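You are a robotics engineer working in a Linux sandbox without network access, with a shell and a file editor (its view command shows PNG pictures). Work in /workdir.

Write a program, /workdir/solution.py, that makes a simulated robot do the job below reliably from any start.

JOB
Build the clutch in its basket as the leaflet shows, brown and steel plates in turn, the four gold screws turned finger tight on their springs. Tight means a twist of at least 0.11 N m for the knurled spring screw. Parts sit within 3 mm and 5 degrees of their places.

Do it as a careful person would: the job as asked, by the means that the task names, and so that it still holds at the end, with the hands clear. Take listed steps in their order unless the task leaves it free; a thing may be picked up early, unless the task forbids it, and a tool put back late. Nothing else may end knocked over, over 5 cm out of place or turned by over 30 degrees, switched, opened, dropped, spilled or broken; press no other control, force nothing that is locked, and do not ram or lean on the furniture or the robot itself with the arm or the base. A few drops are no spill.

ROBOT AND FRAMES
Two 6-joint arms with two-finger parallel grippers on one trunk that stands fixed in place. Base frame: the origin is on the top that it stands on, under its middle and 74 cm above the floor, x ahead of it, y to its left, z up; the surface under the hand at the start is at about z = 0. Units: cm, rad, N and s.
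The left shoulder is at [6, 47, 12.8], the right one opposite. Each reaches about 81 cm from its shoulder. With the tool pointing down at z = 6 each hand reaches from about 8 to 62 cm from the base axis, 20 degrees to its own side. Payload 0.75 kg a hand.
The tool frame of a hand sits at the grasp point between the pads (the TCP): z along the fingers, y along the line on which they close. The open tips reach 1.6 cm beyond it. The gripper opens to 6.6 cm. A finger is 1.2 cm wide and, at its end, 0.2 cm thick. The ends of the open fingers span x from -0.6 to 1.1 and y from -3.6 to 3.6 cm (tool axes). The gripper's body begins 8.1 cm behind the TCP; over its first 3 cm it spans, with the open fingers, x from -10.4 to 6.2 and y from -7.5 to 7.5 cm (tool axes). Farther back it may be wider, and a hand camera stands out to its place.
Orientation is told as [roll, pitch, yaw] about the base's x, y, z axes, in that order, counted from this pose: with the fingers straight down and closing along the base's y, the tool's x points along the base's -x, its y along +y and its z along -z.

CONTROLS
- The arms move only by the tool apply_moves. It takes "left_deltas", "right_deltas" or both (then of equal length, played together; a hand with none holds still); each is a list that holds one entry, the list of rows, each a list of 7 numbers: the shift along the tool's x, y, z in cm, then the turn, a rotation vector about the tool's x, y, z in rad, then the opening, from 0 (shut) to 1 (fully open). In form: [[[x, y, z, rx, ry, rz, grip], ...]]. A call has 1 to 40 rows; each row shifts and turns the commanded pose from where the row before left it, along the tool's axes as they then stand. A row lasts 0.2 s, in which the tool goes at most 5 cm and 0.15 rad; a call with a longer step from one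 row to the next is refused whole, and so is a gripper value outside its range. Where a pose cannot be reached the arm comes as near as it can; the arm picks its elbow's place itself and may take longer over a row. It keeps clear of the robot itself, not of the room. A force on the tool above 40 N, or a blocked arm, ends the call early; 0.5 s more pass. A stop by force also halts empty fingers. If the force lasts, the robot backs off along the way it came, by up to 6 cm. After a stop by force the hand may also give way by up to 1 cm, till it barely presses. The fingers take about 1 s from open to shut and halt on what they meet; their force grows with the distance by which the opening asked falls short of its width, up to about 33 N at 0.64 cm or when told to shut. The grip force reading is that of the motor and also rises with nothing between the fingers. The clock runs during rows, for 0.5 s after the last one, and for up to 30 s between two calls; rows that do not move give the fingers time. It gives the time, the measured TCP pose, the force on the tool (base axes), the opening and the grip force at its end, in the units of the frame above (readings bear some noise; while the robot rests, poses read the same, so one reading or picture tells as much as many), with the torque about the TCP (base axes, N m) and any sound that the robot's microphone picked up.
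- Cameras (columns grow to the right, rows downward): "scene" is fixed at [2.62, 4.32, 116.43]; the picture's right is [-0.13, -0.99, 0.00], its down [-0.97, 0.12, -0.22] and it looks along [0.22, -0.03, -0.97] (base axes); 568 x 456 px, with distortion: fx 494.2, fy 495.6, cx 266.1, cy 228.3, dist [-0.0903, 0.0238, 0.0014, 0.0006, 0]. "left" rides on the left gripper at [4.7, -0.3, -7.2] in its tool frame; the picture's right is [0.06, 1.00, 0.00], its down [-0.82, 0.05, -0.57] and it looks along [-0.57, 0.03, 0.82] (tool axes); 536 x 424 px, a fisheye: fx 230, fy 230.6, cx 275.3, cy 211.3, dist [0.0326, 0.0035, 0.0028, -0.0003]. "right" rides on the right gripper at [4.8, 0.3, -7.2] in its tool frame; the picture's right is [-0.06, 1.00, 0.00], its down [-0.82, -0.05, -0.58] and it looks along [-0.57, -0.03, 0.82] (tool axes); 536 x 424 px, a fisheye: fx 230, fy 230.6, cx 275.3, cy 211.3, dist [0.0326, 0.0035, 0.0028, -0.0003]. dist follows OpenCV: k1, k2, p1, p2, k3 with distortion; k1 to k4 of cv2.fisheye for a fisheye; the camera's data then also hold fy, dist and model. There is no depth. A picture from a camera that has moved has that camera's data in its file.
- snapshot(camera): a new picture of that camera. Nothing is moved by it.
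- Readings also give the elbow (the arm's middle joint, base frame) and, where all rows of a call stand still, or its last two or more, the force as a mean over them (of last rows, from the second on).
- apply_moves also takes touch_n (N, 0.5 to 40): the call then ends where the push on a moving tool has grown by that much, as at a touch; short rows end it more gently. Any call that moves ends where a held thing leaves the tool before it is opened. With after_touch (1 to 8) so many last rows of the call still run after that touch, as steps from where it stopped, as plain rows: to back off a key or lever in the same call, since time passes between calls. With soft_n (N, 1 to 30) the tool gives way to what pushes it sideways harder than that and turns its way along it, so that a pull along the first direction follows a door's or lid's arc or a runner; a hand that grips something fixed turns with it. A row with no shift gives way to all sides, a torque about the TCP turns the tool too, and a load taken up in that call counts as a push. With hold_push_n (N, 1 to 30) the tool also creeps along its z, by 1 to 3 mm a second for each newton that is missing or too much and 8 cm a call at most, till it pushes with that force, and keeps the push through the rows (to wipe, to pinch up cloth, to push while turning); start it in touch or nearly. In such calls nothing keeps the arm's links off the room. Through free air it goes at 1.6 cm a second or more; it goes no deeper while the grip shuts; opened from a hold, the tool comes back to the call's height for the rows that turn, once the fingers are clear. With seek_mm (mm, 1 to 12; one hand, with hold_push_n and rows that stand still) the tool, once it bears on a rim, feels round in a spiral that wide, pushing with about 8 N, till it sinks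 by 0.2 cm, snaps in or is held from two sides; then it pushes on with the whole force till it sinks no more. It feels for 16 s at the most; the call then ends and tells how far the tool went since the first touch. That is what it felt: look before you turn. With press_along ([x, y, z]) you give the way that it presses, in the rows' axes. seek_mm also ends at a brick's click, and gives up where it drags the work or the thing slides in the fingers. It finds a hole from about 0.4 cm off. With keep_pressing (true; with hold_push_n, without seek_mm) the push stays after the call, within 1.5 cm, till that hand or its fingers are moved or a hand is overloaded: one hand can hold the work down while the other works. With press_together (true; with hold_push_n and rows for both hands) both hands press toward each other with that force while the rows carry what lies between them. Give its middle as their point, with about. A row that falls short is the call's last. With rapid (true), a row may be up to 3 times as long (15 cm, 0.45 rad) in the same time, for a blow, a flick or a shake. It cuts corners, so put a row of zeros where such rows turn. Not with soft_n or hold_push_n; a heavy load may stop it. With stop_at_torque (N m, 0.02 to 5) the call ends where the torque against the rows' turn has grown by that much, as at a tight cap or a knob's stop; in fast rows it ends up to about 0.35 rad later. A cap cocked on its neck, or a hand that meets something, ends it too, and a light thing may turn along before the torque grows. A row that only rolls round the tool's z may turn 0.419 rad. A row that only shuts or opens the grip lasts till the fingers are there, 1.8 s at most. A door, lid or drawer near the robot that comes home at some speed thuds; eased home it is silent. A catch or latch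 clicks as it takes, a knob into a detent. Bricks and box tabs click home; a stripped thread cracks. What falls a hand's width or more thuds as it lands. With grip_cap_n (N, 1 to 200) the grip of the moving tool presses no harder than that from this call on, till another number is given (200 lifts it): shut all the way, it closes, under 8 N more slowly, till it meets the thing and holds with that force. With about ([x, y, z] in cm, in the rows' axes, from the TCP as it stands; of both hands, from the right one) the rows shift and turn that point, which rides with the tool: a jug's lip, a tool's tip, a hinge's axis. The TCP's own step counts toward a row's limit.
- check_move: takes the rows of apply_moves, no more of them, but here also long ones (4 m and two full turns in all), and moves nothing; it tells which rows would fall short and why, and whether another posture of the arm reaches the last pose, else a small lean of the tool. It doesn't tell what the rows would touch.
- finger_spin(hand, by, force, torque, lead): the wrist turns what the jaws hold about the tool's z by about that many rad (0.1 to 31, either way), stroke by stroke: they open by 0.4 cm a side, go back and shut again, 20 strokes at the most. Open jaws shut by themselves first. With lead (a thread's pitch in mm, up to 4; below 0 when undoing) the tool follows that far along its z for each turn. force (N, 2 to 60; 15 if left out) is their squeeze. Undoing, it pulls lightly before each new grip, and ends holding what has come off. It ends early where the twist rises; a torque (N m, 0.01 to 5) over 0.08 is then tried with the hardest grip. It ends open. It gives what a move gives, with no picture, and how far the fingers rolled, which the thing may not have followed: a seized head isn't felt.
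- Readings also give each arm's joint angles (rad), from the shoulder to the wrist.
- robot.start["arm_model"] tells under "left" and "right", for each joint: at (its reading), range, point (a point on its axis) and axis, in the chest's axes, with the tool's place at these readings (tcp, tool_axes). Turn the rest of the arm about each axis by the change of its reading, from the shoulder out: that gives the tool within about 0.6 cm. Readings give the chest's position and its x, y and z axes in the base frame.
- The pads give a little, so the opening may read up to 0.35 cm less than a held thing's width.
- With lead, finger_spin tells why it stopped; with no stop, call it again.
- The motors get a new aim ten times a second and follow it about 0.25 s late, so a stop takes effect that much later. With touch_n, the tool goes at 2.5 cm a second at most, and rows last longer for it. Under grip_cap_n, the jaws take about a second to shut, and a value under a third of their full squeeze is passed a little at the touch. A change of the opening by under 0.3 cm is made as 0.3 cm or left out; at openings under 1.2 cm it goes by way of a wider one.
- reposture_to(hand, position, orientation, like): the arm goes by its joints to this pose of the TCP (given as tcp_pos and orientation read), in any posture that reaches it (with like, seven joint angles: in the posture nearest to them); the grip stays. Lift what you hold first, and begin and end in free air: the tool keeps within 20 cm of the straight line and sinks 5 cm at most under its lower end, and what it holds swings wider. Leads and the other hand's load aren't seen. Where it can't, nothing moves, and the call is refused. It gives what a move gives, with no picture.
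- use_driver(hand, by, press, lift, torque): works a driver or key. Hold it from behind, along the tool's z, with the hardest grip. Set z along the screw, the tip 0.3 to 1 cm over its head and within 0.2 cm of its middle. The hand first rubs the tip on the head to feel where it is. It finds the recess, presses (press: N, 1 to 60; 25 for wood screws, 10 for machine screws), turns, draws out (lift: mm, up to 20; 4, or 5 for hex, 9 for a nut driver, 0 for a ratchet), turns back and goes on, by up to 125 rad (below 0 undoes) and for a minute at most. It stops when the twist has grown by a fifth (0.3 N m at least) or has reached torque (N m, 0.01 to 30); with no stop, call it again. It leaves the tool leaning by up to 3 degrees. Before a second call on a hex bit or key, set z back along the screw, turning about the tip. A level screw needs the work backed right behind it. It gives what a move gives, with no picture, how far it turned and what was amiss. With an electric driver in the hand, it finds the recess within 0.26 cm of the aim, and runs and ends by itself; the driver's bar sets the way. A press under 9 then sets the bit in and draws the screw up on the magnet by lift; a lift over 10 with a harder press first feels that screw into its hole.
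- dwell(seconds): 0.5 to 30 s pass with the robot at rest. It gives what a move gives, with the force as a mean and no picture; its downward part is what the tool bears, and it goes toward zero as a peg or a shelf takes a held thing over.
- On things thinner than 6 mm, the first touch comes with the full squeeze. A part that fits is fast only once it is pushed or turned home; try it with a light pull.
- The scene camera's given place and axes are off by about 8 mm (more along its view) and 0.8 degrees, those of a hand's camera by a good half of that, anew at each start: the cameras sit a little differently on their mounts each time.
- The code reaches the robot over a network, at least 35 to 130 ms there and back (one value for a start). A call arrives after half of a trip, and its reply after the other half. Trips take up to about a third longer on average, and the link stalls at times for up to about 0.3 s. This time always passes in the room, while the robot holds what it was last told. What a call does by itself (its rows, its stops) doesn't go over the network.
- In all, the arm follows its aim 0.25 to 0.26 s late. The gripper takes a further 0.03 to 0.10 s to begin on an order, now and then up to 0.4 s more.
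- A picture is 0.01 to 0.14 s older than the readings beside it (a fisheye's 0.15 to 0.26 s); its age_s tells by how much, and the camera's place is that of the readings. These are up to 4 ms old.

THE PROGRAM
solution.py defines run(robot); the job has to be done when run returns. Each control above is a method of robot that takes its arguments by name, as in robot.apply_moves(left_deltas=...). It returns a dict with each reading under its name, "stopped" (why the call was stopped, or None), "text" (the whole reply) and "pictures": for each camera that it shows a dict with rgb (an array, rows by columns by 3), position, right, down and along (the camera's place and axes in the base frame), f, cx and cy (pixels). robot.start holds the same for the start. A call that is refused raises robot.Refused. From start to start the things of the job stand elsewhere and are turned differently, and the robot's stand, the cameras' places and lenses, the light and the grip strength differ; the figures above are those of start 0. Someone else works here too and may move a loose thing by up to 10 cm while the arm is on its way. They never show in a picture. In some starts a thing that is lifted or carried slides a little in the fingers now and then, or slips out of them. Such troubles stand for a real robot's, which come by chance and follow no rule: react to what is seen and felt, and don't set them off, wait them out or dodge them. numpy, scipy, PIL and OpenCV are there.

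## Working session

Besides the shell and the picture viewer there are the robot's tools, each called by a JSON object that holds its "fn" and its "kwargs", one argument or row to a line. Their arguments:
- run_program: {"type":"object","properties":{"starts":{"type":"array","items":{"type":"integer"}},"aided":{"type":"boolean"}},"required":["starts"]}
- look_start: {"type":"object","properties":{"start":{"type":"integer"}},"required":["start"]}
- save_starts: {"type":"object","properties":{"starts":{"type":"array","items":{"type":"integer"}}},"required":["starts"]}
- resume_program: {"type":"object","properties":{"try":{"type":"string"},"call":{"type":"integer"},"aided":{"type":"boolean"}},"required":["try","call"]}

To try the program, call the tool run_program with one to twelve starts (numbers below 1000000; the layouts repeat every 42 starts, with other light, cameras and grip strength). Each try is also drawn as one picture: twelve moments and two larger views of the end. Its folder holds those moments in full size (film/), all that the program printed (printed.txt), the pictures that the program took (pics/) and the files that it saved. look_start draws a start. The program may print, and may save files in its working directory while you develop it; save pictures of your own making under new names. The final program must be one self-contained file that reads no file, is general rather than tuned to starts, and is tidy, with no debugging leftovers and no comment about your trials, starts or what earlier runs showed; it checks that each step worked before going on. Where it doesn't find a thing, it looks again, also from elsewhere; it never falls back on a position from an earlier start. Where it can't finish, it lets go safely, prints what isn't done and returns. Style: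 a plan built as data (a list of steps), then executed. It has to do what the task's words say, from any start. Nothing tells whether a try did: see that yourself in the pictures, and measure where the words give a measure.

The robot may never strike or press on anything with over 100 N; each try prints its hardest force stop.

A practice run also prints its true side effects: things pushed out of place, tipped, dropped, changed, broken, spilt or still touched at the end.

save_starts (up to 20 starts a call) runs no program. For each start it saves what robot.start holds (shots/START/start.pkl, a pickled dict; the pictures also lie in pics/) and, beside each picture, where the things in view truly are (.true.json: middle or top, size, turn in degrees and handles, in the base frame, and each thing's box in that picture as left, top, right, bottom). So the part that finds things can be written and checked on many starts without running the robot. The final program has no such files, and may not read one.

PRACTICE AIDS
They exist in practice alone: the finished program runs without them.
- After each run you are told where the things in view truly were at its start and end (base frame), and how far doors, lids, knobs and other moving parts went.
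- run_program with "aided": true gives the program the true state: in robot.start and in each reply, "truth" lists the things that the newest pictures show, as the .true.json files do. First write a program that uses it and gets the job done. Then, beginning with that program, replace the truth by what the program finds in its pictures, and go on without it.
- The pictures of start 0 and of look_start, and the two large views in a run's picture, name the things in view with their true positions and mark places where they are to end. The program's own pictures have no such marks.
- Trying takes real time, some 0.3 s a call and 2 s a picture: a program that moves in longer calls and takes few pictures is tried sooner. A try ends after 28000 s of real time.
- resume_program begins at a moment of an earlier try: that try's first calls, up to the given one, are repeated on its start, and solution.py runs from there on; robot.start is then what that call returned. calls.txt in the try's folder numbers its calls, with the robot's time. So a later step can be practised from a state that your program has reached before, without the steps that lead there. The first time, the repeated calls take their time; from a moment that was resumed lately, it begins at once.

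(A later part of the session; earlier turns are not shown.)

```bash
cd /workdir; cat src/22_parts.py src/25_clutch.py
```

```text
# ---------------------------------------------------------------- the parts (z is up as they are built in)

POSTS = 1.905 * np.array([[1, 1], [-1, 1], [-1, -1], [1, -1]])


@dataclass(eq=False)
class Grip:
    """A way to hold a part: the tool's pose in the part's frame."""
    pose: np.ndarray
    width: float
    cost: float
    upper: bool = True
    on_table: bool = False


def both_ways(*slants):
    return (0.0, *slants, *np.negative(slants))


class Part(Shape):
    """A loose part. Its first solid has its main colour; stances are the leans at which it stays put."""
    stances = (0.0,)
    squeeze, clear_support = 200, 0.6

    def __init__(self):
        super().__init__()
        self.symmetries = [yawed(2 * np.pi * k / (self.folds or 24)) for k in range(self.folds or 24)]
        self.hull = Balls.at(np.vstack([arc(solid.radius, z, 8 + 2 * int(solid.radius)).points
                                        for solid in self.solids for z in (solid.low, solid.high)]))
        self.grips = list(self.list_grips())

    def lowest(self, pose):
        """The height of its lowest point."""
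        return pose[2, 3] + min(z * pose[2, 2] - solid.radius * np.sin(lean(pose)) for solid in self.solids for z in (solid.low, solid.high))


class Plate(Part):
    grain, margin, border, unlike, least_score = 0.3, 0.7, 1.5, 0.2, 0.5
    leads, reaches = arc(4.5, 0, 4).points, (8, 5, 3, 2, 1.5)
    axes = np.array([Z] + [rot(turn * Z) @ rot(tilt * X) @ Z for tilt, count in ((0.11, 6), (0.22, 12), (0.36, 14))
                           for turn in np.arange(count) * 2 * np.pi / count])

    def footprint(self, points):
        return self.solids[0].distance(points + self.core)


class Ring(Plate):
    """It is pinched across its band, at one of its holds: angle, inner and outer radius, cost."""
    INNER, OUTER = 4.33, 5.5

    def list_grips(self):
        for angle, inner, outer, cost in self.holds:
            for side in (-np.pi / 2, np.pi / 2):
                def pinch(slant, tips):
                    return yawed(angle) @ frame(hand_axes(side, slant), ((inner + outer) / 2, 0, tips)) @ frame(at=-TIP)

                for slant in (*both_ways(0.15, 0.3), 0.45, 0.6):
                    yield Grip(pinch(slant, -0.15), outer - inner, cost + 2 * abs(slant))
                for slant in both_ways(0.1):
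                    yield Grip(pinch(slant, 0.5 * abs(slant)), outer - inner, cost + 4 + 20 * abs(slant), on_table=True)


class BrownPlate(Ring):
    name, folds, core, colours = "brown plate", 8, 0.15 * Z, (brown, grey)
    solids = Tube(Ring.OUTER, 0, 0.3, Ring.INNER), Lugs(6.3, 0.04, 0.26, 5.5, folds=8, half=0.59)
    holds = (0, Ring.INNER, 6.3, 0), (np.pi / 8, Ring.INNER, Ring.OUTER, 1)
    band = arc(5.52, 0.3, 5, 0.25).around(8, np.pi / 8) + arc(Ring.INNER, 0.3, 48).reversed()
    tabs = (line((6.3, -0.59, 0.26), (6.3, 0.59, 0.26), 4) + line((6.3, 0.59, 0.26), (5.5, 0.59, 0.26), 3, 0.25).mirrored()).around(8)

    def edges(self, eye):
        return [(self.band, None), (self.tabs, None)]


class SteelPlate(Ring):
    name, folds, core, colours = "steel plate", 6, 0.1 * Z, (grey, grey)
    solids = Tube(Ring.OUTER, 0, 0.2, Ring.INNER), Lugs(4.4, 0, 0.2, 3.95, folds=6, phase=np.pi / 6, half=0.5)
    holds = (*((angle, Ring.INNER, Ring.OUTER, abs(angle)) for angle in both_ways(np.pi / 12)), (np.pi / 6, 3.95, Ring.OUTER, 1))
    band = arc(Ring.OUTER, 0.2, 56) + arc(Ring.INNER, 0.2, 6, 0.36).around(6).reversed()
    teeth = (line((3.95, 0.5, 0.2), (3.95, -0.5, 0.2), 4) + line((4.33, 0.5, 0.2), (3.95, 0.5, 0.2), 2, 0.35).mirrored()).around(6, np.pi / 6)

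    def edges(self, eye):
        return [(self.band, None), (self.teeth, None)]


class PressurePlate(Plate):
    name, folds, core, colours = "pressure plate", 4, 0.6 * Z, (grey, grey)
    solids = disc, boss = Tube(5.5, 0, 0.8), Tube(1.29, 0.8, 2.6)
    holes = arc(0.61, 0.8, 14, centre=POSTS[0]).around(4) + arc(0.67, 2.6, 14)

    def edges(self, eye):
        return [(self.disc.edges(eye, 48), None), (self.boss.edges(eye, 20), None), (self.holes, darker_inside)]

    def list_grips(self):
        for azimuth in np.arange(6) * np.pi / 12:
            for slant in (*both_ways(0.12, 0.3), 0.45, 0.6, 0.75):
                yield Grip(frame(hand_axes(azimuth, slant), 1.8 * Z) @ frame(at=-PAD), 2 * self.boss.radius, 1.5 * abs(slant - 0.1))


class SmallPart(Part):
    """It is round and has two holds, an upper and a lower one: the solid and the height of the pads."""
    folds, grain, margin, border, unlike, least_score = 0, 0.17, 0.35, 1.5, 0.5, 0.3
    leads, reaches = np.zeros((1, 3)), (2.5, 2, 1.5)
    axes = np.array([rot(turn * Z) @ rot(tilt * X) @ Z for tilt in np.linspace(0, np.pi, 11)
                     for turn in np.linspace(0, 2 * np.pi, max(1, round(18 * np.sin(tilt))), endpoint=False)])

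    def footprint(self, points):
        return np.linalg.norm(points, axis=-1) - 0.85

    def list_grips(self):
        for (solid, height), way in zip(self.holds, (1, -1)):
            wider = [other for other in self.solids if other.radius > solid.radius]
            for slant in both_ways(0.12, 0.3, 0.45, 0.6, 0.75, 0.9, 1.1, 1.33, 1.57):
                for z in np.arange(height, solid.high + 0.2 if way > 0 else solid.low - 0.2, 0.05 * way):
                    pose = frame(hand_axes(0, slant + np.pi * (way < 0)), z * Z) @ frame(at=-PAD)
                    if all(other.distance(fingers(2 * solid.radius).moved(pose).centres).min() > 0.2 for other in wider):
                        yield Grip(pose, 2 * solid.radius, abs(slant - 0.1) + 3 * abs(z - height), way > 0)
                        break


class Lifter(SmallPart):
    name, core, colours, stances = "lifter", 1.9 * Z, (grey, grey, grey), (0.0, 1.88)
    solids = pin, flange, stem = Tube(0.58, 1.65, 3.22), Tube(1.11, 1.43, 1.65), Tube(0.37, 0, 1.43)
    holds = (pin, 2.75), (stem, 0.7)

    def edges(self, eye):
        tip = arc(0.457, 3.42, 16)
        return [(self.stem.edges(eye, 12) + self.flange.thin_edges(eye, 32) + self.pin.edges(eye, 20) + tip, None)]


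class Spring(SmallPart):
    name, core, colours, stances, squeeze = "spring", 1.2 * Z, (green,), (0.0, np.pi / 2), 15
    solids = coil, = Tube(0.85, 0.06, 2.34, 0.62),
    holds = (coil, 1.75), (coil, 0.45)
    axes = SmallPart.axes[SmallPart.axes[:, 2] > -0.01]

    def __init__(self):
        super().__init__()
        self.symmetries += [turn @ frame(DOWN, 2 * self.core) for turn in self.symmetries]

    def edges(self, eye):
        (top, top_bore), (bottom, bottom_bore) = wire_ring(eye, 0.727, 0.126, 2.22, 1), wire_ring(eye, 0.727, 0.126, 0.18, -1)
        return [(top + bottom + flanks(eye, 0.854, 0.15, 2.25, 8), green_ends), (top_bore + bottom_bore, None)]


class Screw(SmallPart):
    name, core, colours, stances = "screw", 0.6 * Z, (gold, gold, grey), (np.pi, 1.69, 0.0)
    solids = head, flange, shank = Tube(0.81, 0.15, 1.35), Tube(0.95, 0, 0.15), Tube(0.29, -1.1, 0)
    holds, leads = ((head, 0.75), (shank, -0.6)), np.array([[0, 0, shank.low]])

    def edges(self, eye):
        knurl = replace(self.head, radius=0.78)
        head = knurl.rim(eye, knurl.high, 28) + flanks(eye, knurl.radius, knurl.low, knurl.high, 7)
        flange = (arc(0.945, 0, 32), gold_ends) if eye[2] > 0 else (self.flange.thin_edges(eye, 32), None)
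        return [(head + self.shank.edges(eye, 16), None), flange]


BROWN, STEEL, PRESSURE_PLATE, LIFTER, SPRING, SCREW = BrownPlate(), SteelPlate(), PressurePlate(), Lifter(), Spring(), Screw()
PARTS = PRESSURE_PLATE, BROWN, STEEL, SPRING, SCREW, LIFTER
# ---------------------------------------------------------------- the clutch and what stands round it

TABLE = (0, -64), (74, 64)
POST_TOP, POST_RADIUS = 9.05, 0.56
BASE_HALF, BASE_TOP, BASKET_TOP, HUB_TOP, HUB_FLANGE, SHAFT_TOP = 8.48, 1.2, 6.8, 6.3, 4.7, 5.67


class Clutch(Shape):
    """The empty basket and hub on their blue base; the origin is on the table under the middle."""
    CELL, HALF = 0.05, 9.0
    solids = (
        Block((0, 0, BASE_TOP / 2), (BASE_HALF, BASE_HALF, BASE_TOP / 2)), Lugs(10.95, 0, 1.75, 9.9, folds=4, phase=np.pi / 4),
        Tube(7.1, 0, 2.6), Tube(6.07, 0, 4.2), Tube(5.38, 0, HUB_FLANGE), Tube(1.3, 0, 5.27), Tube(0.88, 0, SHAFT_TOP),
        Lugs(6.07, 0, BASKET_TOP, 5.6, folds=8, phase=np.pi / 8, half=1.55),
        Tube(3.73, 0, HUB_TOP, 3.34), Lugs(4.06, 0, HUB_TOP, 3.4, folds=6, half=1.34),
        *(Tube(POST_RADIUS, 0, POST_TOP, centre=post) for post in POSTS))
    base = line((BASE_HALF, -BASE_HALF, BASE_TOP), (BASE_HALF, BASE_HALF, BASE_TOP), 24, 0.03).around(4)
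    holes = arc(0.285, POST_TOP, 12, centre=POSTS[0]).around(4)
    details = joined([
        arc(0.604, 1.36, 10, centre=(7.38, 7.38)).around(4),
        arc(0.55, 8.96, 14, centre=POSTS[0]).around(4),
        line((6.011, 0.985, BASKET_TOP), (5.624, 2.329, BASKET_TOP), 4).mirrored().around(8),
        arc(3.34, HUB_TOP, 40),
        arc(3.73, HUB_TOP, 3, 0.12).around(6, np.pi / 6),
        line((4.058, 0, HUB_TOP), (3.846, 1.334, HUB_TOP), 3, 0.2).mirrored().around(6),
        arc(5.38, HUB_FLANGE, 40),
        arc(0.883, SHAFT_TOP, 14),
        line((1.39, 0, 5.27), (0.695, 1.204, 5.27), 3, 0.2).around(6)])
    bare_metal = (arc(3.55, HUB_TOP, 40) + arc(5.85, BASKET_TOP, 3, 0.14).around(8, np.pi / 8) + arc(4.8, HUB_FLANGE, 40)).points

    def __init__(self):
        super().__init__()
        ticks = np.arange(-self.HALF, self.HALF + self.CELL / 2, self.CELL)
        tops = [solid.high * (solid.distance(lattice(ticks, ticks, [solid.high - 0.1])[:, :, 0]) < 0) for solid in self.solids]
        self.relief = ndimage.grey_erosion(np.max(tops, 0), size=3)

    def inside(self, points):
        cells = np.clip(np.rint((points[..., :2] + self.HALF) / self.CELL).astype(int), 0, len(self.relief) - 1)
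        return points[..., 2] < self.relief[cells[..., 0], cells[..., 1]] - 0.02

    def edges(self, eye):
        sides = joined([flanks(eye, POST_RADIUS, 6.0, 8.6, 5, centre) for centre in POSTS])
        return [(self.base, blue_inside), (self.holes, darker_inside), (self.details + sides, None)]


class Rest(Shape):
    """Two wooden rails on a board, on which a plate is laid out."""
    rails = [Block((x, 0, 0.65), (0.39, 6.42, 0.65)) for x in (-2.72, 2.72)]
    solids = (*rails, Block((0, 0, 0.15), (3.3, 6.42, 0.15)), Tube(0.6, 0, 0.85))
    colours, border, turns, reaches, most = (light_wood,), 1.0, np.arange(36) * np.pi / 36, (4, 3, 2), 5

    def footprint(self, points):
        return np.minimum(*(rail.distance(points + rail.centre[2] * Z) for rail in self.rails))

    def edges(self, eye):
        return [(joined([rail.top(0.6) for rail in self.rails]), None)]


class Rack(Shape):
    """A wooden bar with five holes."""
    solids = bar, foot = Block((0, 0, 1.1), (1.425, 10.59, 1.1)), Block((0, 0, 0.4), (1.425, 12.43, 0.4))
    holes = joined([arc(0.35, 2.2, 6, centre=(0, 4.534 * k)) for k in range(-2, 3)])
    colours, border, turns, reaches, most = (light_wood,), 1.2, Rest.turns, (6, 3, 2), 1

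    def footprint(self, points):
        return self.bar.distance(points + Z)

    def edges(self, eye):
        return [(self.bar.top(0.6), None), (self.holes, darker_inside)]


class Leaflet(Shape):
    """It leans back on its stand; the origin is in the middle of its lower edge."""
    HALF, BACK, TOP = 21.0, 14.7, 26.3
    solids = (Block((9.65, 0, TOP / 2), (9.65, HALF, TOP / 2)),)
    outline = line((0, HALF, 0.35), (0, -HALF, 0.35), 40, 0.02) + line((0, -HALF, 0.2), (BACK, -HALF, TOP), 24, 0.03).mirrored()
    colours, border, turns, reaches, most = (grey,), 2.5, np.arange(-1.2, 1.21, 0.06), (25, 15, 8, 4, 3), 1

    def footprint(self, points):
        return np.where(points[..., 0] < 2.5, self.distance(points + 0.3 * Z), np.inf)

    def distance(self, points):
        return np.maximum(super().distance(points), points @ unit(np.array([-self.TOP, 0, self.BACK])))

    def edges(self, eye):
        return [(self.outline, grey_inside)]


CLUTCH, REST, RACK, LEAFLET = Clutch(), Rest(), Rack(), Leaflet()
MAST, ARM_FOOT = Shape(Tube(4.5, 0, 120)), Shape(Tube(10.2, 0, 2.5), Tube(7.5, 0, 16))
OFF_LIMITS = Shape(Block((130, 0, 0), (50, 200, 200)), *(Block((0, y, 0), (200, 50, 200)) for y in (-123, 123)))
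```

```bash
cd /workdir; cat src/10_camera.py src/45_finding.py | head -400; cd dev; python t6.py
```

```text
# ---------------------------------------------------------------- pictures

class View:
    """A hand camera's picture with the place from which it was taken."""

    def __init__(self, picture, pose, white=(1, 1, 1)):
        self.pose = pose
        self.focal = np.array([picture["f"], picture.get("fy", picture["f"])])
        self.middle = np.array([picture["cx"], picture["cy"]])
        self.lens = np.array(picture["dist"], float)[:4]
        self.rgb = cv2.GaussianBlur(np.minimum(picture["rgb"] * np.float32(white), np.float32(255 * min(white))), (0, 0), 0.6)
        self.field = self.clear = self.tool = self.angles = self.opening = None
        self.layers = {}

    @property
    def eye(self):
        return self.pose[:3, 3]

    def stretch(self, angle):
        square = angle * angle
        k = self.lens
        return 1 + square * (k[0] + square * (k[1] + square * (k[2] + square * k[3])))

    def project(self, points):
        local = (np.asarray(points, float) - self.eye) @ self.pose[:3, :3]
        radius = np.hypot(local[..., 0], local[..., 1]) + 1e-12
        angle = np.arctan2(radius, local[..., 2])
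        return local[..., :2] * (angle * self.stretch(angle) / radius)[..., None] * self.focal + self.middle

    def rays(self, pixels):
        flat = (np.asarray(pixels, float) - self.middle) / self.focal
        bent = np.hypot(flat[..., 0], flat[..., 1]) + 1e-12
        angle = bent
        for _ in range(6):
            angle = bent / self.stretch(angle)
        local = np.concatenate([flat * (np.sin(angle) / bent)[..., None], np.cos(angle)[..., None]], -1)
        return local @ self.pose[:3, :3].T

    def at_height(self, pixels, z):
        rays = self.rays(pixels)
        return self.eye + rays * ((z - self.eye[2]) / np.minimum(rays[..., 2], -1e-3))[..., None]

    def sample(self, image, pixels, smooth=cv2.INTER_LINEAR):
        flat = np.asarray(pixels, np.float32).reshape(-1, 2)
        grid = np.zeros((len(flat) // 256 + 1, 256, 2), np.float32)
        grid.reshape(-1, 2)[:len(flat)] = flat
        values = cv2.remap(image, grid, None, smooth).reshape((-1,) + image.shape[2:])
        return values[:len(flat)].reshape(np.shape(pixels)[:-1] + image.shape[2:])

    def shows(self, colour, pixels):
        """How much of a colour the picture has at the pixels."""
        if colour not in self.layers:
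            self.layers[colour] = colour(self.rgb).astype(np.float32)
        return self.sample(self.layers[colour], pixels)

    def sees(self, points):
        pixels = self.project(points)
        between = np.abs((points - self.tool[:3, 3]) @ self.tool[:3, 1]) < self.opening / 2 + 0.15
        return np.where(between, self.sample(self.field, pixels), self.sample(self.clear, pixels)) > 0.5


@dataclass
class Edges:
    """Points on a model's edges; seen from outside, the body lies to the left of the direction."""
    points: np.ndarray
    directions: np.ndarray

    def __add__(self, other):
        return Edges(np.vstack([self.points, other.points]), np.vstack([self.directions, other.directions]))

    def __len__(self):
        return len(self.points)

    def where(self, keep):
        return Edges(self.points[keep], self.directions[keep])

    def moved(self, pose):
        return Edges(carry(pose, self.points), self.directions @ pose[:3, :3].T)

    def reversed(self):
        return Edges(self.points, -self.directions)

    def mirrored(self):
        return self + Edges(self.points * [1, -1, 1], self.directions * [-1, 1, -1])

    def around(self, count, phase=0.0):
        return joined([self.moved(yawed(phase + 2 * np.pi * k / count)) for k in range(count)])


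def joined(pieces):
    return Edges(np.vstack([e.points for e in pieces]), np.vstack([e.directions for e in pieces]))


def line(a, b, count, margin=0.12):
    a, b = np.array(a, float), np.array(b, float)
    return Edges(a + np.linspace(margin, 1 - margin, count)[:, None] * (b - a), np.tile(unit(b - a), (count, 1)))


def arc(radius, z, count, half=np.pi, centre=(0, 0)):
    angle = half * (2 * (np.arange(count) + 0.5) / count - 1)
    c, s = np.cos(angle), np.sin(angle)
    return Edges(np.c_[centre[0] + radius * c, centre[1] + radius * s, np.full(count, z)], np.c_[-s, c, 0 * c])


def edge_normals(view, edges):
    """The edges' pixels, and there the unit vectors along the edge and out of the body."""
    pixels = view.project(edges.points)
    along = unit(view.project(edges.points + 0.01 * edges.directions) - pixels)
    return pixels, along, along[:, ::-1] * [-1, 1]


def find_edges(view, edges, reach, judge=None):
    """Search across each model edge for the picture's edge; judge(inner, outer) rates the colours beside it."""
    pixels, along, out = edge_normals(view, edges)
    steps = np.arange(-reach - 2.5, reach + 2.51, 0.5)
    across = pixels[:, None] + out[:, None] * steps[:, None]
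    profile = sum(view.sample(view.rgb, across + side * along[:, None], cv2.INTER_CUBIC) for side in (-1, 0, 1)) / 3
    slope = np.linalg.norm(profile[:, 5:-3] - profile[:, 3:-5], axis=2)
    before, here, after = slope[:, :-2], slope[:, 1:-1], slope[:, 2:]
    steps = steps[5:-5]
    score = np.minimum(here, 25) * ((here > before) & (here >= after) & (here > 3.5))
    if judge is not None:
        score = score * judge(profile[:, 1:-9], profile[:, 9:-1])
    rows, best = np.arange(len(pixels)), (score * np.exp(-0.8 * (steps / reach) ** 2)).argmax(1)
    before, here, after = before[rows, best], here[rows, best], after[rows, best]
    offset = steps[best] + np.clip(0.25 * (before - after) / np.minimum(before - 2 * here + after, -1e-6), -0.3, 0.3)
    return pixels + out * offset[:, None], out, np.clip(score[rows, best] / 12, 0, 1)


@dataclass
class Fit:
    pose: np.ndarray
    support: float
    count: int
    covariance: np.ndarray

    @property
    def spread(self):
        return np.sqrt(np.diag(self.covariance))


def fit_edges(views, outline, pose, sigma, reaches, prior=None):
    """Refine a pose so that outline(view, pose), a list of (edges, judge), meets the pictures' edges.

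    sigma is the uncertainty of the prior pose: shifts along and turns about its own axes.
    """
    prior = pose if prior is None else prior
    stiffness = np.diag(1 / np.square(sigma))
    normal, support, count = stiffness, 0.0, 0
    for reach in reaches:
        found = [(view, edges.points, *find_edges(view, edges.moved(pose), reach, judge))
                 for view in views for edges, judge in outline(view, pose) if len(edges)]
        if not found:
            return Fit(pose, 0.0, 0, np.diag(np.square(sigma)))
        trust = np.concatenate([entry[4] for entry in found])

        def misses(trial):
            return np.concatenate([((view.project(carry(trial, points)) - seen) * out).sum(1)
                                   for view, points, seen, out, _ in found])

        miss = misses(pose)
        slopes = np.stack([(misses(pose @ nudge(step)) - miss) / 1e-4 for step in 1e-4 * np.eye(6)], 1)
        step, off = np.zeros(6), difference(prior, pose)
        for width in np.geomspace(max(reach, 1.0), max(reach / 5, 0.35), 5):
            weight = trust / (1 + ((miss + slopes @ step) / width) ** 2) / max(0.6, reach / 3) ** 2
            normal = slopes.T @ (slopes * weight[:, None]) + stiffness
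            step = -np.linalg.solve(normal, slopes.T @ (weight * miss) + stiffness @ off)
        pose = pose @ nudge(step)
        count = len(trust)
        support = float(np.mean((trust > 0.25) & (np.abs(miss + slopes @ step) < 0.9)))
    return Fit(pose, support, count, np.linalg.inv(normal))


# ---------------------------------------------------------------- finding things in pictures

class Chart:
    """The pictures laid onto a level plane and averaged."""
    CELL = 0.2

    def __init__(self, views, low, high, z):
        self.points = lattice(np.arange(low[0], high[0], self.CELL), np.arange(low[1], high[1], self.CELL), [z])[:, :, 0]
        self.sheets = []
        for view in views:
            distance = np.linalg.norm(self.points - view.eye, axis=2)
            pixels = view.project(self.points).astype(np.float32)
            weight = view.sample(view.clear, pixels) * ramp((view.eye[2] - z) / distance, 0.3, 0.7) * (30 / distance) ** 3
            self.sheets.append((view, pixels, weight.astype(np.float32)))
        self.cover = sum(weight for _, _, weight in self.sheets)

    def of(self, colour):
        return sum(weight * view.shows(colour, pixels) for view, pixels, weight in self.sheets) / (self.cover + 0.01)

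    def matches(self, shape, turns, least):
        """Scores and level poses, the best first, at which the shape's footprint has its colour and the border round it has not."""
        cells = int((shape.size + shape.border) / self.CELL)
        ticks = self.CELL * np.arange(-cells, cells + 1)
        layer, scores = self.of(shape.colours[0]), []
        for turn in turns:
            gap = shape.footprint(lattice(ticks, ticks, [0])[:, :, 0] @ rot(turn * Z))
            inner, outer = gap < 0, (gap > 0.35 * shape.border) & (gap < shape.border)
            scores.append(cv2.filter2D(layer, -1, inner / inner.sum() - outer / outer.sum(), borderType=cv2.BORDER_REPLICATE))
        best = np.max(scores, 0)
        peaks = np.argwhere((best > least) & (best == ndimage.maximum_filter(best, int(min(shape.size, 6) / self.CELL) | 1)))
        return [(best[i, j], shift(*self.points[i, j]) @ yawed(turns[np.argmax([score[i, j] for score in scores])]))
                for i, j in sorted(peaks, key=lambda peak: -best[tuple(peak)])]


def best_views(views, points, others, count):
    """The nearest views that show most of the points."""
    near = sorted(views, key=lambda view: np.linalg.norm(view.eye - points.mean(0)))
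    near = [view for view in near if view.sees(points).mean() > 0.55][:2 * count]
    return [view for view in near if in_sight(view, points, others).mean() > 0.5][:count]


def find_fixtures(views, shape, chart, others):
    fits = []
    for _, guess in chart.matches(shape, shape.turns, 0.12)[:3 * shape.most]:
        pose = frame(guess[:3, :3], guess[:3, 3] * [1, 1, 0])
        chosen = best_views(views, carry(pose, shape.edges(Z)[0][0].points), [], 4)
        fits.append(fit_edges(chosen, outline_of(shape, others), pose, [1, 1, 0.1, 0.005, 0.005, 0.1], shape.reaches))
    found = []
    for fit in sorted(fits, key=lambda fit: -fit.support):
        if fit.support > 0.55 and fit.count > 60 and all(thing.distance(carry(fit.pose, Z)) > 3 for thing in found + others):
            found.append(Thing(shape, shift(*fit.pose[:2, 3], 0) @ yawed(heading(fit.pose))))
    return found[:shape.most]


class Shadows:
    """How well a part, turned in various ways about its core, covers its colours in the pictures."""

    def __init__(self, views, part, core, turns):
        self.part, self.core, self.turns = part, core, np.array(turns)
        self.marks = [(view, *self.cast(view)) for view in views]

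    def cast(self, view):
        """March a sheaf of rays up to the part; gives where each comes nearest, and its weight for each colour."""
        part = self.part
        reach = np.linalg.norm(part.hull.centres - part.core, axis=1).max() + part.margin
        ticks = np.arange(-reach, reach, part.grain)
        sheaf = lattice(ticks, ticks, [0]).reshape(-1, 3)
        sheaf = sheaf[np.linalg.norm(sheaf, axis=1) < reach] @ turn_onto(Z, unit(self.core - view.eye)).T
        rays = unit(sheaf + self.core - view.eye)
        points, rays = (sheaf - reach * rays) @ self.turns + part.core, rays @ self.turns
        closest, gap = points, np.full(points.shape[:2], np.inf)
        for _ in range(16):
            ahead = part.distance(points)
            closest, gap = np.where((ahead < gap)[..., None], points, closest), np.minimum(gap, ahead)
            points = points + rays * np.maximum(ahead, 0)[..., None]
        struck = np.argmin([solid.distance(closest) for solid in part.solids], 0)
        offsets = (closest - part.core) @ self.turns.transpose(0, 2, 1)
        seen = view.sees(self.core + offsets)
        hits = {colour: seen & (gap < 0.03) & np.array([own is colour for own in part.colours])[struck] for colour in part.colours}
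        border = seen & (gap > 0.08) & (gap < part.margin)
        area = hits[part.colours[0]].sum(1, keepdims=True) + 3
        weights = {colour: 1.5 * hit / area for colour, hit in hits.items()}
        weights[part.colours[0]] = hits[part.colours[0]] / area - border / (border.sum(1, keepdims=True) + 3)
        used = np.argsort(gap >= part.margin, axis=1, kind="stable")[:, :(gap < part.margin).sum(1).max()]
        return np.take_along_axis(offsets, used[..., None], 1), {colour: np.take_along_axis(weight, used, 1) for colour, weight in weights.items()}

    def rate(self, shifts):
        """A score up to about 1 for each shift (rows) and turn (columns)."""
        scores = 0
        for view, offsets, weights in self.marks:
            slides = view.project(self.core + shifts) - view.project(self.core)
            pixels = view.project(self.core + offsets).astype(np.float32) + slides.astype(np.float32)[:, None, None]
            scores += sum(((view.shows(colour, pixels) - 0.3) * weight).sum(2) for colour, weight in weights.items())
        lowest = [self.part.lowest(self.pose(turn)) for turn in self.turns] + shifts[:, 2:]
        return scores / len(self.marks) - 0.5 * np.maximum(-0.15 - lowest, 0)

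    def pose(self, turn, moved=0.0):
        return frame(turn, self.core + moved - turn @ self.part.core)

    def best(self, step, across, upward, count=1):
        """The best poses and their scores within some steps, no two turned alike."""
        level = step * np.arange(-across, across + 1)
        shifts = lattice(level, level, step * np.arange(-upward, upward + 1)).reshape(-1, 3)
        scores = self.rate(shifts) - 0.01 * np.linalg.norm(shifts, axis=1, keepdims=True)
        chosen = []
        for k in np.argsort(-scores.max(0)):
            if len(chosen) < count and all(self.turns[k][:, 2] @ self.turns[j][:, 2] < np.cos(self.part.unlike) for j in chosen):
                chosen.append(k)
        return [(self.pose(self.turns[k], shifts[scores[:, k].argmax()]), scores[:, k].max()) for k in chosen]


def refit(view, thing, others, pivot, sigma, reaches):
    """Fit a thing to a picture; sigma is the doubt in its pose, along and about the axes of a pivot."""
    offset, outline = inverse(pivot) @ thing.pose, outline_of(thing.shape, others)
    fit = fit_edges([view], lambda view, pose: [(edges.moved(offset), judge) for edges, judge in outline(view, pose @ offset)], pivot, sigma, reaches)
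    return replace(fit, pose=fit.pose @ offset)


def fit_held(view, part, held, slides, swings):
    """The best fit of a part in the fingers, tried up to some steps of sliding and swinging from where it was held."""
    pad = view.tool @ frame(at=PAD)
    fits = []
    for slide, swing in product(range(-slides, slides + 1), range(-swings, swings + 1)):
        guess = Thing(part, pad @ nudge([0.1 * slide, 0, 0.05 * slide, 0, 0.065 * swing, 0]) @ frame(at=-PAD) @ held)
        fit = refit(view, guess, [], pad, [0.12, 0.04, 0.07 + 0.04 * slides, 0.03, 0.06, 0.03], part.reaches)
        fits.append((fit.support * min(1, fit.count / 30) - 0.01 * np.hypot(slide, swing), fit))
    return max(fits, key=lambda entry: entry[0])[1]


def shadow_score(views, part, pose):
    return Shadows(views, part, carry(pose, part.core), [pose[:3, :3]]).rate(np.zeros((1, 3)))[0, 0]


def keyed(views, part, pose):
    """A plate's pose, turned about its axis until its tabs, teeth or holes meet the pictures."""
    marks = [(view, *part.edges(carry(inverse(pose), view.eye))[-1]) for view in views]
    turns = [pose[:3, :3] @ rot(turn * Z) for turn in np.arange(0, 2 * np.pi / part.folds, 0.045)]
    shadows = Shadows(views, part, carry(pose, part.core), turns)
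    edges = [np.mean([find_edges(view, edges.moved(shadows.pose(turn)), 2, judge)[2].mean() for view, edges, judge in marks]) for turn in turns]
    return shadows.pose(turns[np.argmax(edges + 2 * shadows.rate(np.zeros((1, 3)))[0])])


def agreed(views, part, pose, others):
    """Each picture is a little off by itself, so the place is the mean of what they show singly."""
    depth = 0.02 if part is SPRING else 0.5
    fits = [fit_edges([view], outline_of(part, others), pose, [0.4, 0.4, depth, 0.01, 0.01, 0.01], (3, 2, 1.5)) for view in views]
    weights = [np.linalg.inv(fit.covariance[:3, :3] + 0.12 ** 2 * np.eye(3)) for fit in fits]
    return pose @ frame(at=np.linalg.solve(sum(weights), sum(weight @ difference(pose, fit.pose)[:3] for weight, fit in zip(weights, fits))))


def locate(views, part, guess, others, doubt=1.5, finely=True):
    """The pose of a part whose core lies within doubt of the guess, turned in any way; and a score up to about 1."""
    step = 1.5 * part.grain
    (pose, score), = Shadows(views, part, carry(guess, part.core), [guess[:3, :3]]).best(step, round(doubt / step), round(min(doubt, 1.5) / step))
    if score < 0.12:
        return pose, score
    turns = [turn_onto(guess[:3, 2], axis) @ guess[:3, :3] for axis in part.axes]
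    results = []
    for pose, _ in Shadows(views, part, carry(pose, part.core), turns).best(part.grain, 1, 1, 4 if finely else 1):
        (pose, score), = Shadows(views, part, carry(pose, part.core), [pose[:3, :3]]).best(part.grain / 2, 3, 3)
        if finely or part.folds:
            sigma = [0.2, 0.2, 0.2, 0.12, 0.12, 0.05]
            if part.folds:
                pose = keyed(views, part, fit_edges(views, outline_of(part, others, slice(1)), pose, sigma, (5, 3, 2)).pose)
            fit = fit_edges(views, outline_of(part, others), pose, sigma, (4, 3, 2, 1.5))
            pose, score = fit.pose, (2 * shadow_score(views, part, fit.pose) + fit.support) / 3
        results.append((pose, score))
    pose, score = max(results, key=lambda result: result[1])
    return (agreed(views, part, pose, others) if finely else pose), score


def is_taken(thing, others):
    """Whether other things already fill the place of a thing."""
    if isinstance(thing.shape, SmallPart):
        return any(other.distance(thing.core) < 0.35 or (other.shape is SPRING and np.linalg.norm(other.core - thing.core) < 1.2) for other in others)
    return any(np.mean(other.distance(thing.rims) < 0.15) > 0.4 for other in others)


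def find_parts(views, part, charts, others, count, rejected=()):
    """Up to count such parts beside the other things, the surest first."""
    found, tried = [], list(rejected)
    for _, guess in sorted((match for chart in charts for match in chart.matches(part, [0.0], 0.14)), key=lambda match: -match[0]):
        thing = Thing(part, guess @ frame(at=-part.core))
        known = others + [earlier for earlier, _ in found]
        if is_taken(thing, known) or any(apart(guess, earlier) < 1.3 for earlier in tried):
            continue
        if len(tried) > len(rejected) + count + 6 or sum(score > 0.62 for _, score in found) >= count:
            break
        tried.append(guess)
        chosen = best_views(views, thing.rims, others, 4)
        if len(chosen) > 1:
            thing.pose, score = locate(chosen, part, thing.pose, others, finely=False)
            if score > part.least_score and not is_taken(thing, known):
                found.append((thing, score))
    return [thing for thing, _ in sorted(found, key=lambda entry: -entry[1])[:count]]
_start0 left
  j 0 g [0. 0.] sag [1.1] res 1.7 fric [4.3] res 1.8 repeat 3.8
  j 1 g [0.3 1.4] sag [  1.4 -13.5] res 1.3 fric [1.7 6. ] res 1.5 repeat 2.6
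  j 2 g [0.8 1. ] sag [  2.6 -15.2] res 1.9 fric [-0.3  9.4] res 1.4 repeat 2.3
  j 3 g [-0.2  0.2] sag [  1.1 -32. ] res 1.7 fric [2.5 3.7] res 0.9 repeat 2.2
  j 4 g [-0.1  0.1] sag [ 1.5 -5.7] res 1.8 fric [ 2.5 -9. ] res 1.1 repeat 3.1
  j 5 g [-0.  0.] sag [1.1] res 2.6 fric [4.6] res 2.1 repeat 4.6
_start0 right
  j 0 g [0. 0.] sag [-0.4] res 1.8 fric [4.8] res 1.9 repeat 3.7
  j 1 g [0.4 1.5] sag [  2.3 -12.4] res 2.3 fric [1.  7.9] res 1.2 repeat 3.0
  j 2 g [0.8 0.9] sag [  4.4 -18.2] res 3.1 fric [2.3 5.1] res 2.0 repeat 4.0
  j 3 g [-0.   0.2] sag [ -0.3 -31. ] res 1.4 fric [2.3 0.7] res 1.1 repeat 2.6
  j 4 g [-0.1  0. ] sag [ 0.5 -2.2] res 2.7 fric [  3.2 -51.1] res 1.5 repeat 3.8
  j 5 g [-0.  0.] sag [0.8] res 2.5 fric [3.5] res 2.0 repeat 4.8
_start1 left
  j 0 g [0. 0.] sag [0.9] res 1.5 fric [5.6] res 1.7 repeat 2.8
  j 1 g [0.3 1.4] sag [ -0.6 -11.2] res 1.3 fric [1.8 7.5] res 1.2 repeat 2.4
  j 2 g [0.8 1. ] sag [ 32.4 -47.4] res 1.9 fric [2.8 3.5] res 1.5 repeat 3.4
  j 3 g [-0.2  0.2] sag [  1.3 -34.8] res 1.4 fric [1.9 1.9] res 1.3 repeat 2.2
  j 4 g [-0.1  0.1] sag [1.3 5. ] res 2.1 fric [ 2.6 -4.4] res 1.6 repeat 3.2
  j 5 g [-0.  0.] sag [0.5] res 1.9 fric [2.8] res 2.6 repeat 3.5
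_start1 right
  j 0 g [0. 0.] sag [1.3] res 2.4 fric [4.6] res 1.4 repeat 3.2
  j 1 g [0.4 1.5] sag [  2.1 -13.4] res 1.8 fric [-0.   8.3] res 1.1 repeat 4.1
  j 2 g [0.8 0.9] sag [-4.2 -7.3] res 1.7 fric [ 6.2 -0.1] res 2.0 repeat 3.7
  j 3 g [-0.   0.2] sag [ -0.8 -14. ] res 1.8 fric [ 2.3 16.1] res 1.3 repeat 2.4
  j 4 g [-0.1  0. ] sag [  0.5 -13.5] res 2.0 fric [ 2.1 12.2] res 1.3 repeat 2.8
  j 5 g [-0.  0.] sag [2.4] res 2.4 fric [5.7] res 2.3 repeat 4.3
_start7 left
  j 0 g [0. 0.] sag [1.3] res 2.2 fric [3.9] res 1.1 repeat 2.7
  j 1 g [0.3 1.4] sag [ -0.5 -10.9] res 1.4 fric [0.8 7.4] res 1.3 repeat 2.6
  j 2 g [0.8 1. ] sag [  1.9 -13.4] res 1.9 fric [ 8.9 -2.5] res 2.0 repeat 2.8
  j 3 g [-0.2  0.2] sag [  2.5 -39.7] res 1.4 fric [ 3.1 -3.4] res 1.2 repeat 2.5
  j 4 g [-0.1  0.1] sag [ 1.4 -6.9] res 2.3 fric [  3.5 -21.6] res 1.5 repeat 3.3
  j 5 g [-0.  0.] sag [0.6] res 3.0 fric [4.1] res 2.3 repeat 3.6
_start7 right
  j 0 g [0. 0.] sag [-0.3] res 1.6 fric [4.6] res 1.2 repeat 1.7
  j 1 g [0.4 1.5] sag [  1.2 -12.4] res 1.5 fric [0.6 7.3] res 0.8 repeat 2.5
  j 2 g [0.8 0.9] sag [-16.3   7. ] res 2.0 fric [ 8.8 -2.8] res 1.3 repeat 1.6
  j 3 g [-0.   0.2] sag [ -0.6 -29. ] res 1.2 fric [1.9 5.3] res 1.5 repeat 1.6
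  j 4 g [-0.1  0. ] sag [-0.1 -7.5] res 1.6 fric [ 2.  -6.7] res 0.9 repeat 2.8
  j 5 g [-0.  0.] sag [0.4] res 2.0 fric [4.6] res 1.7 repeat 3.1
```

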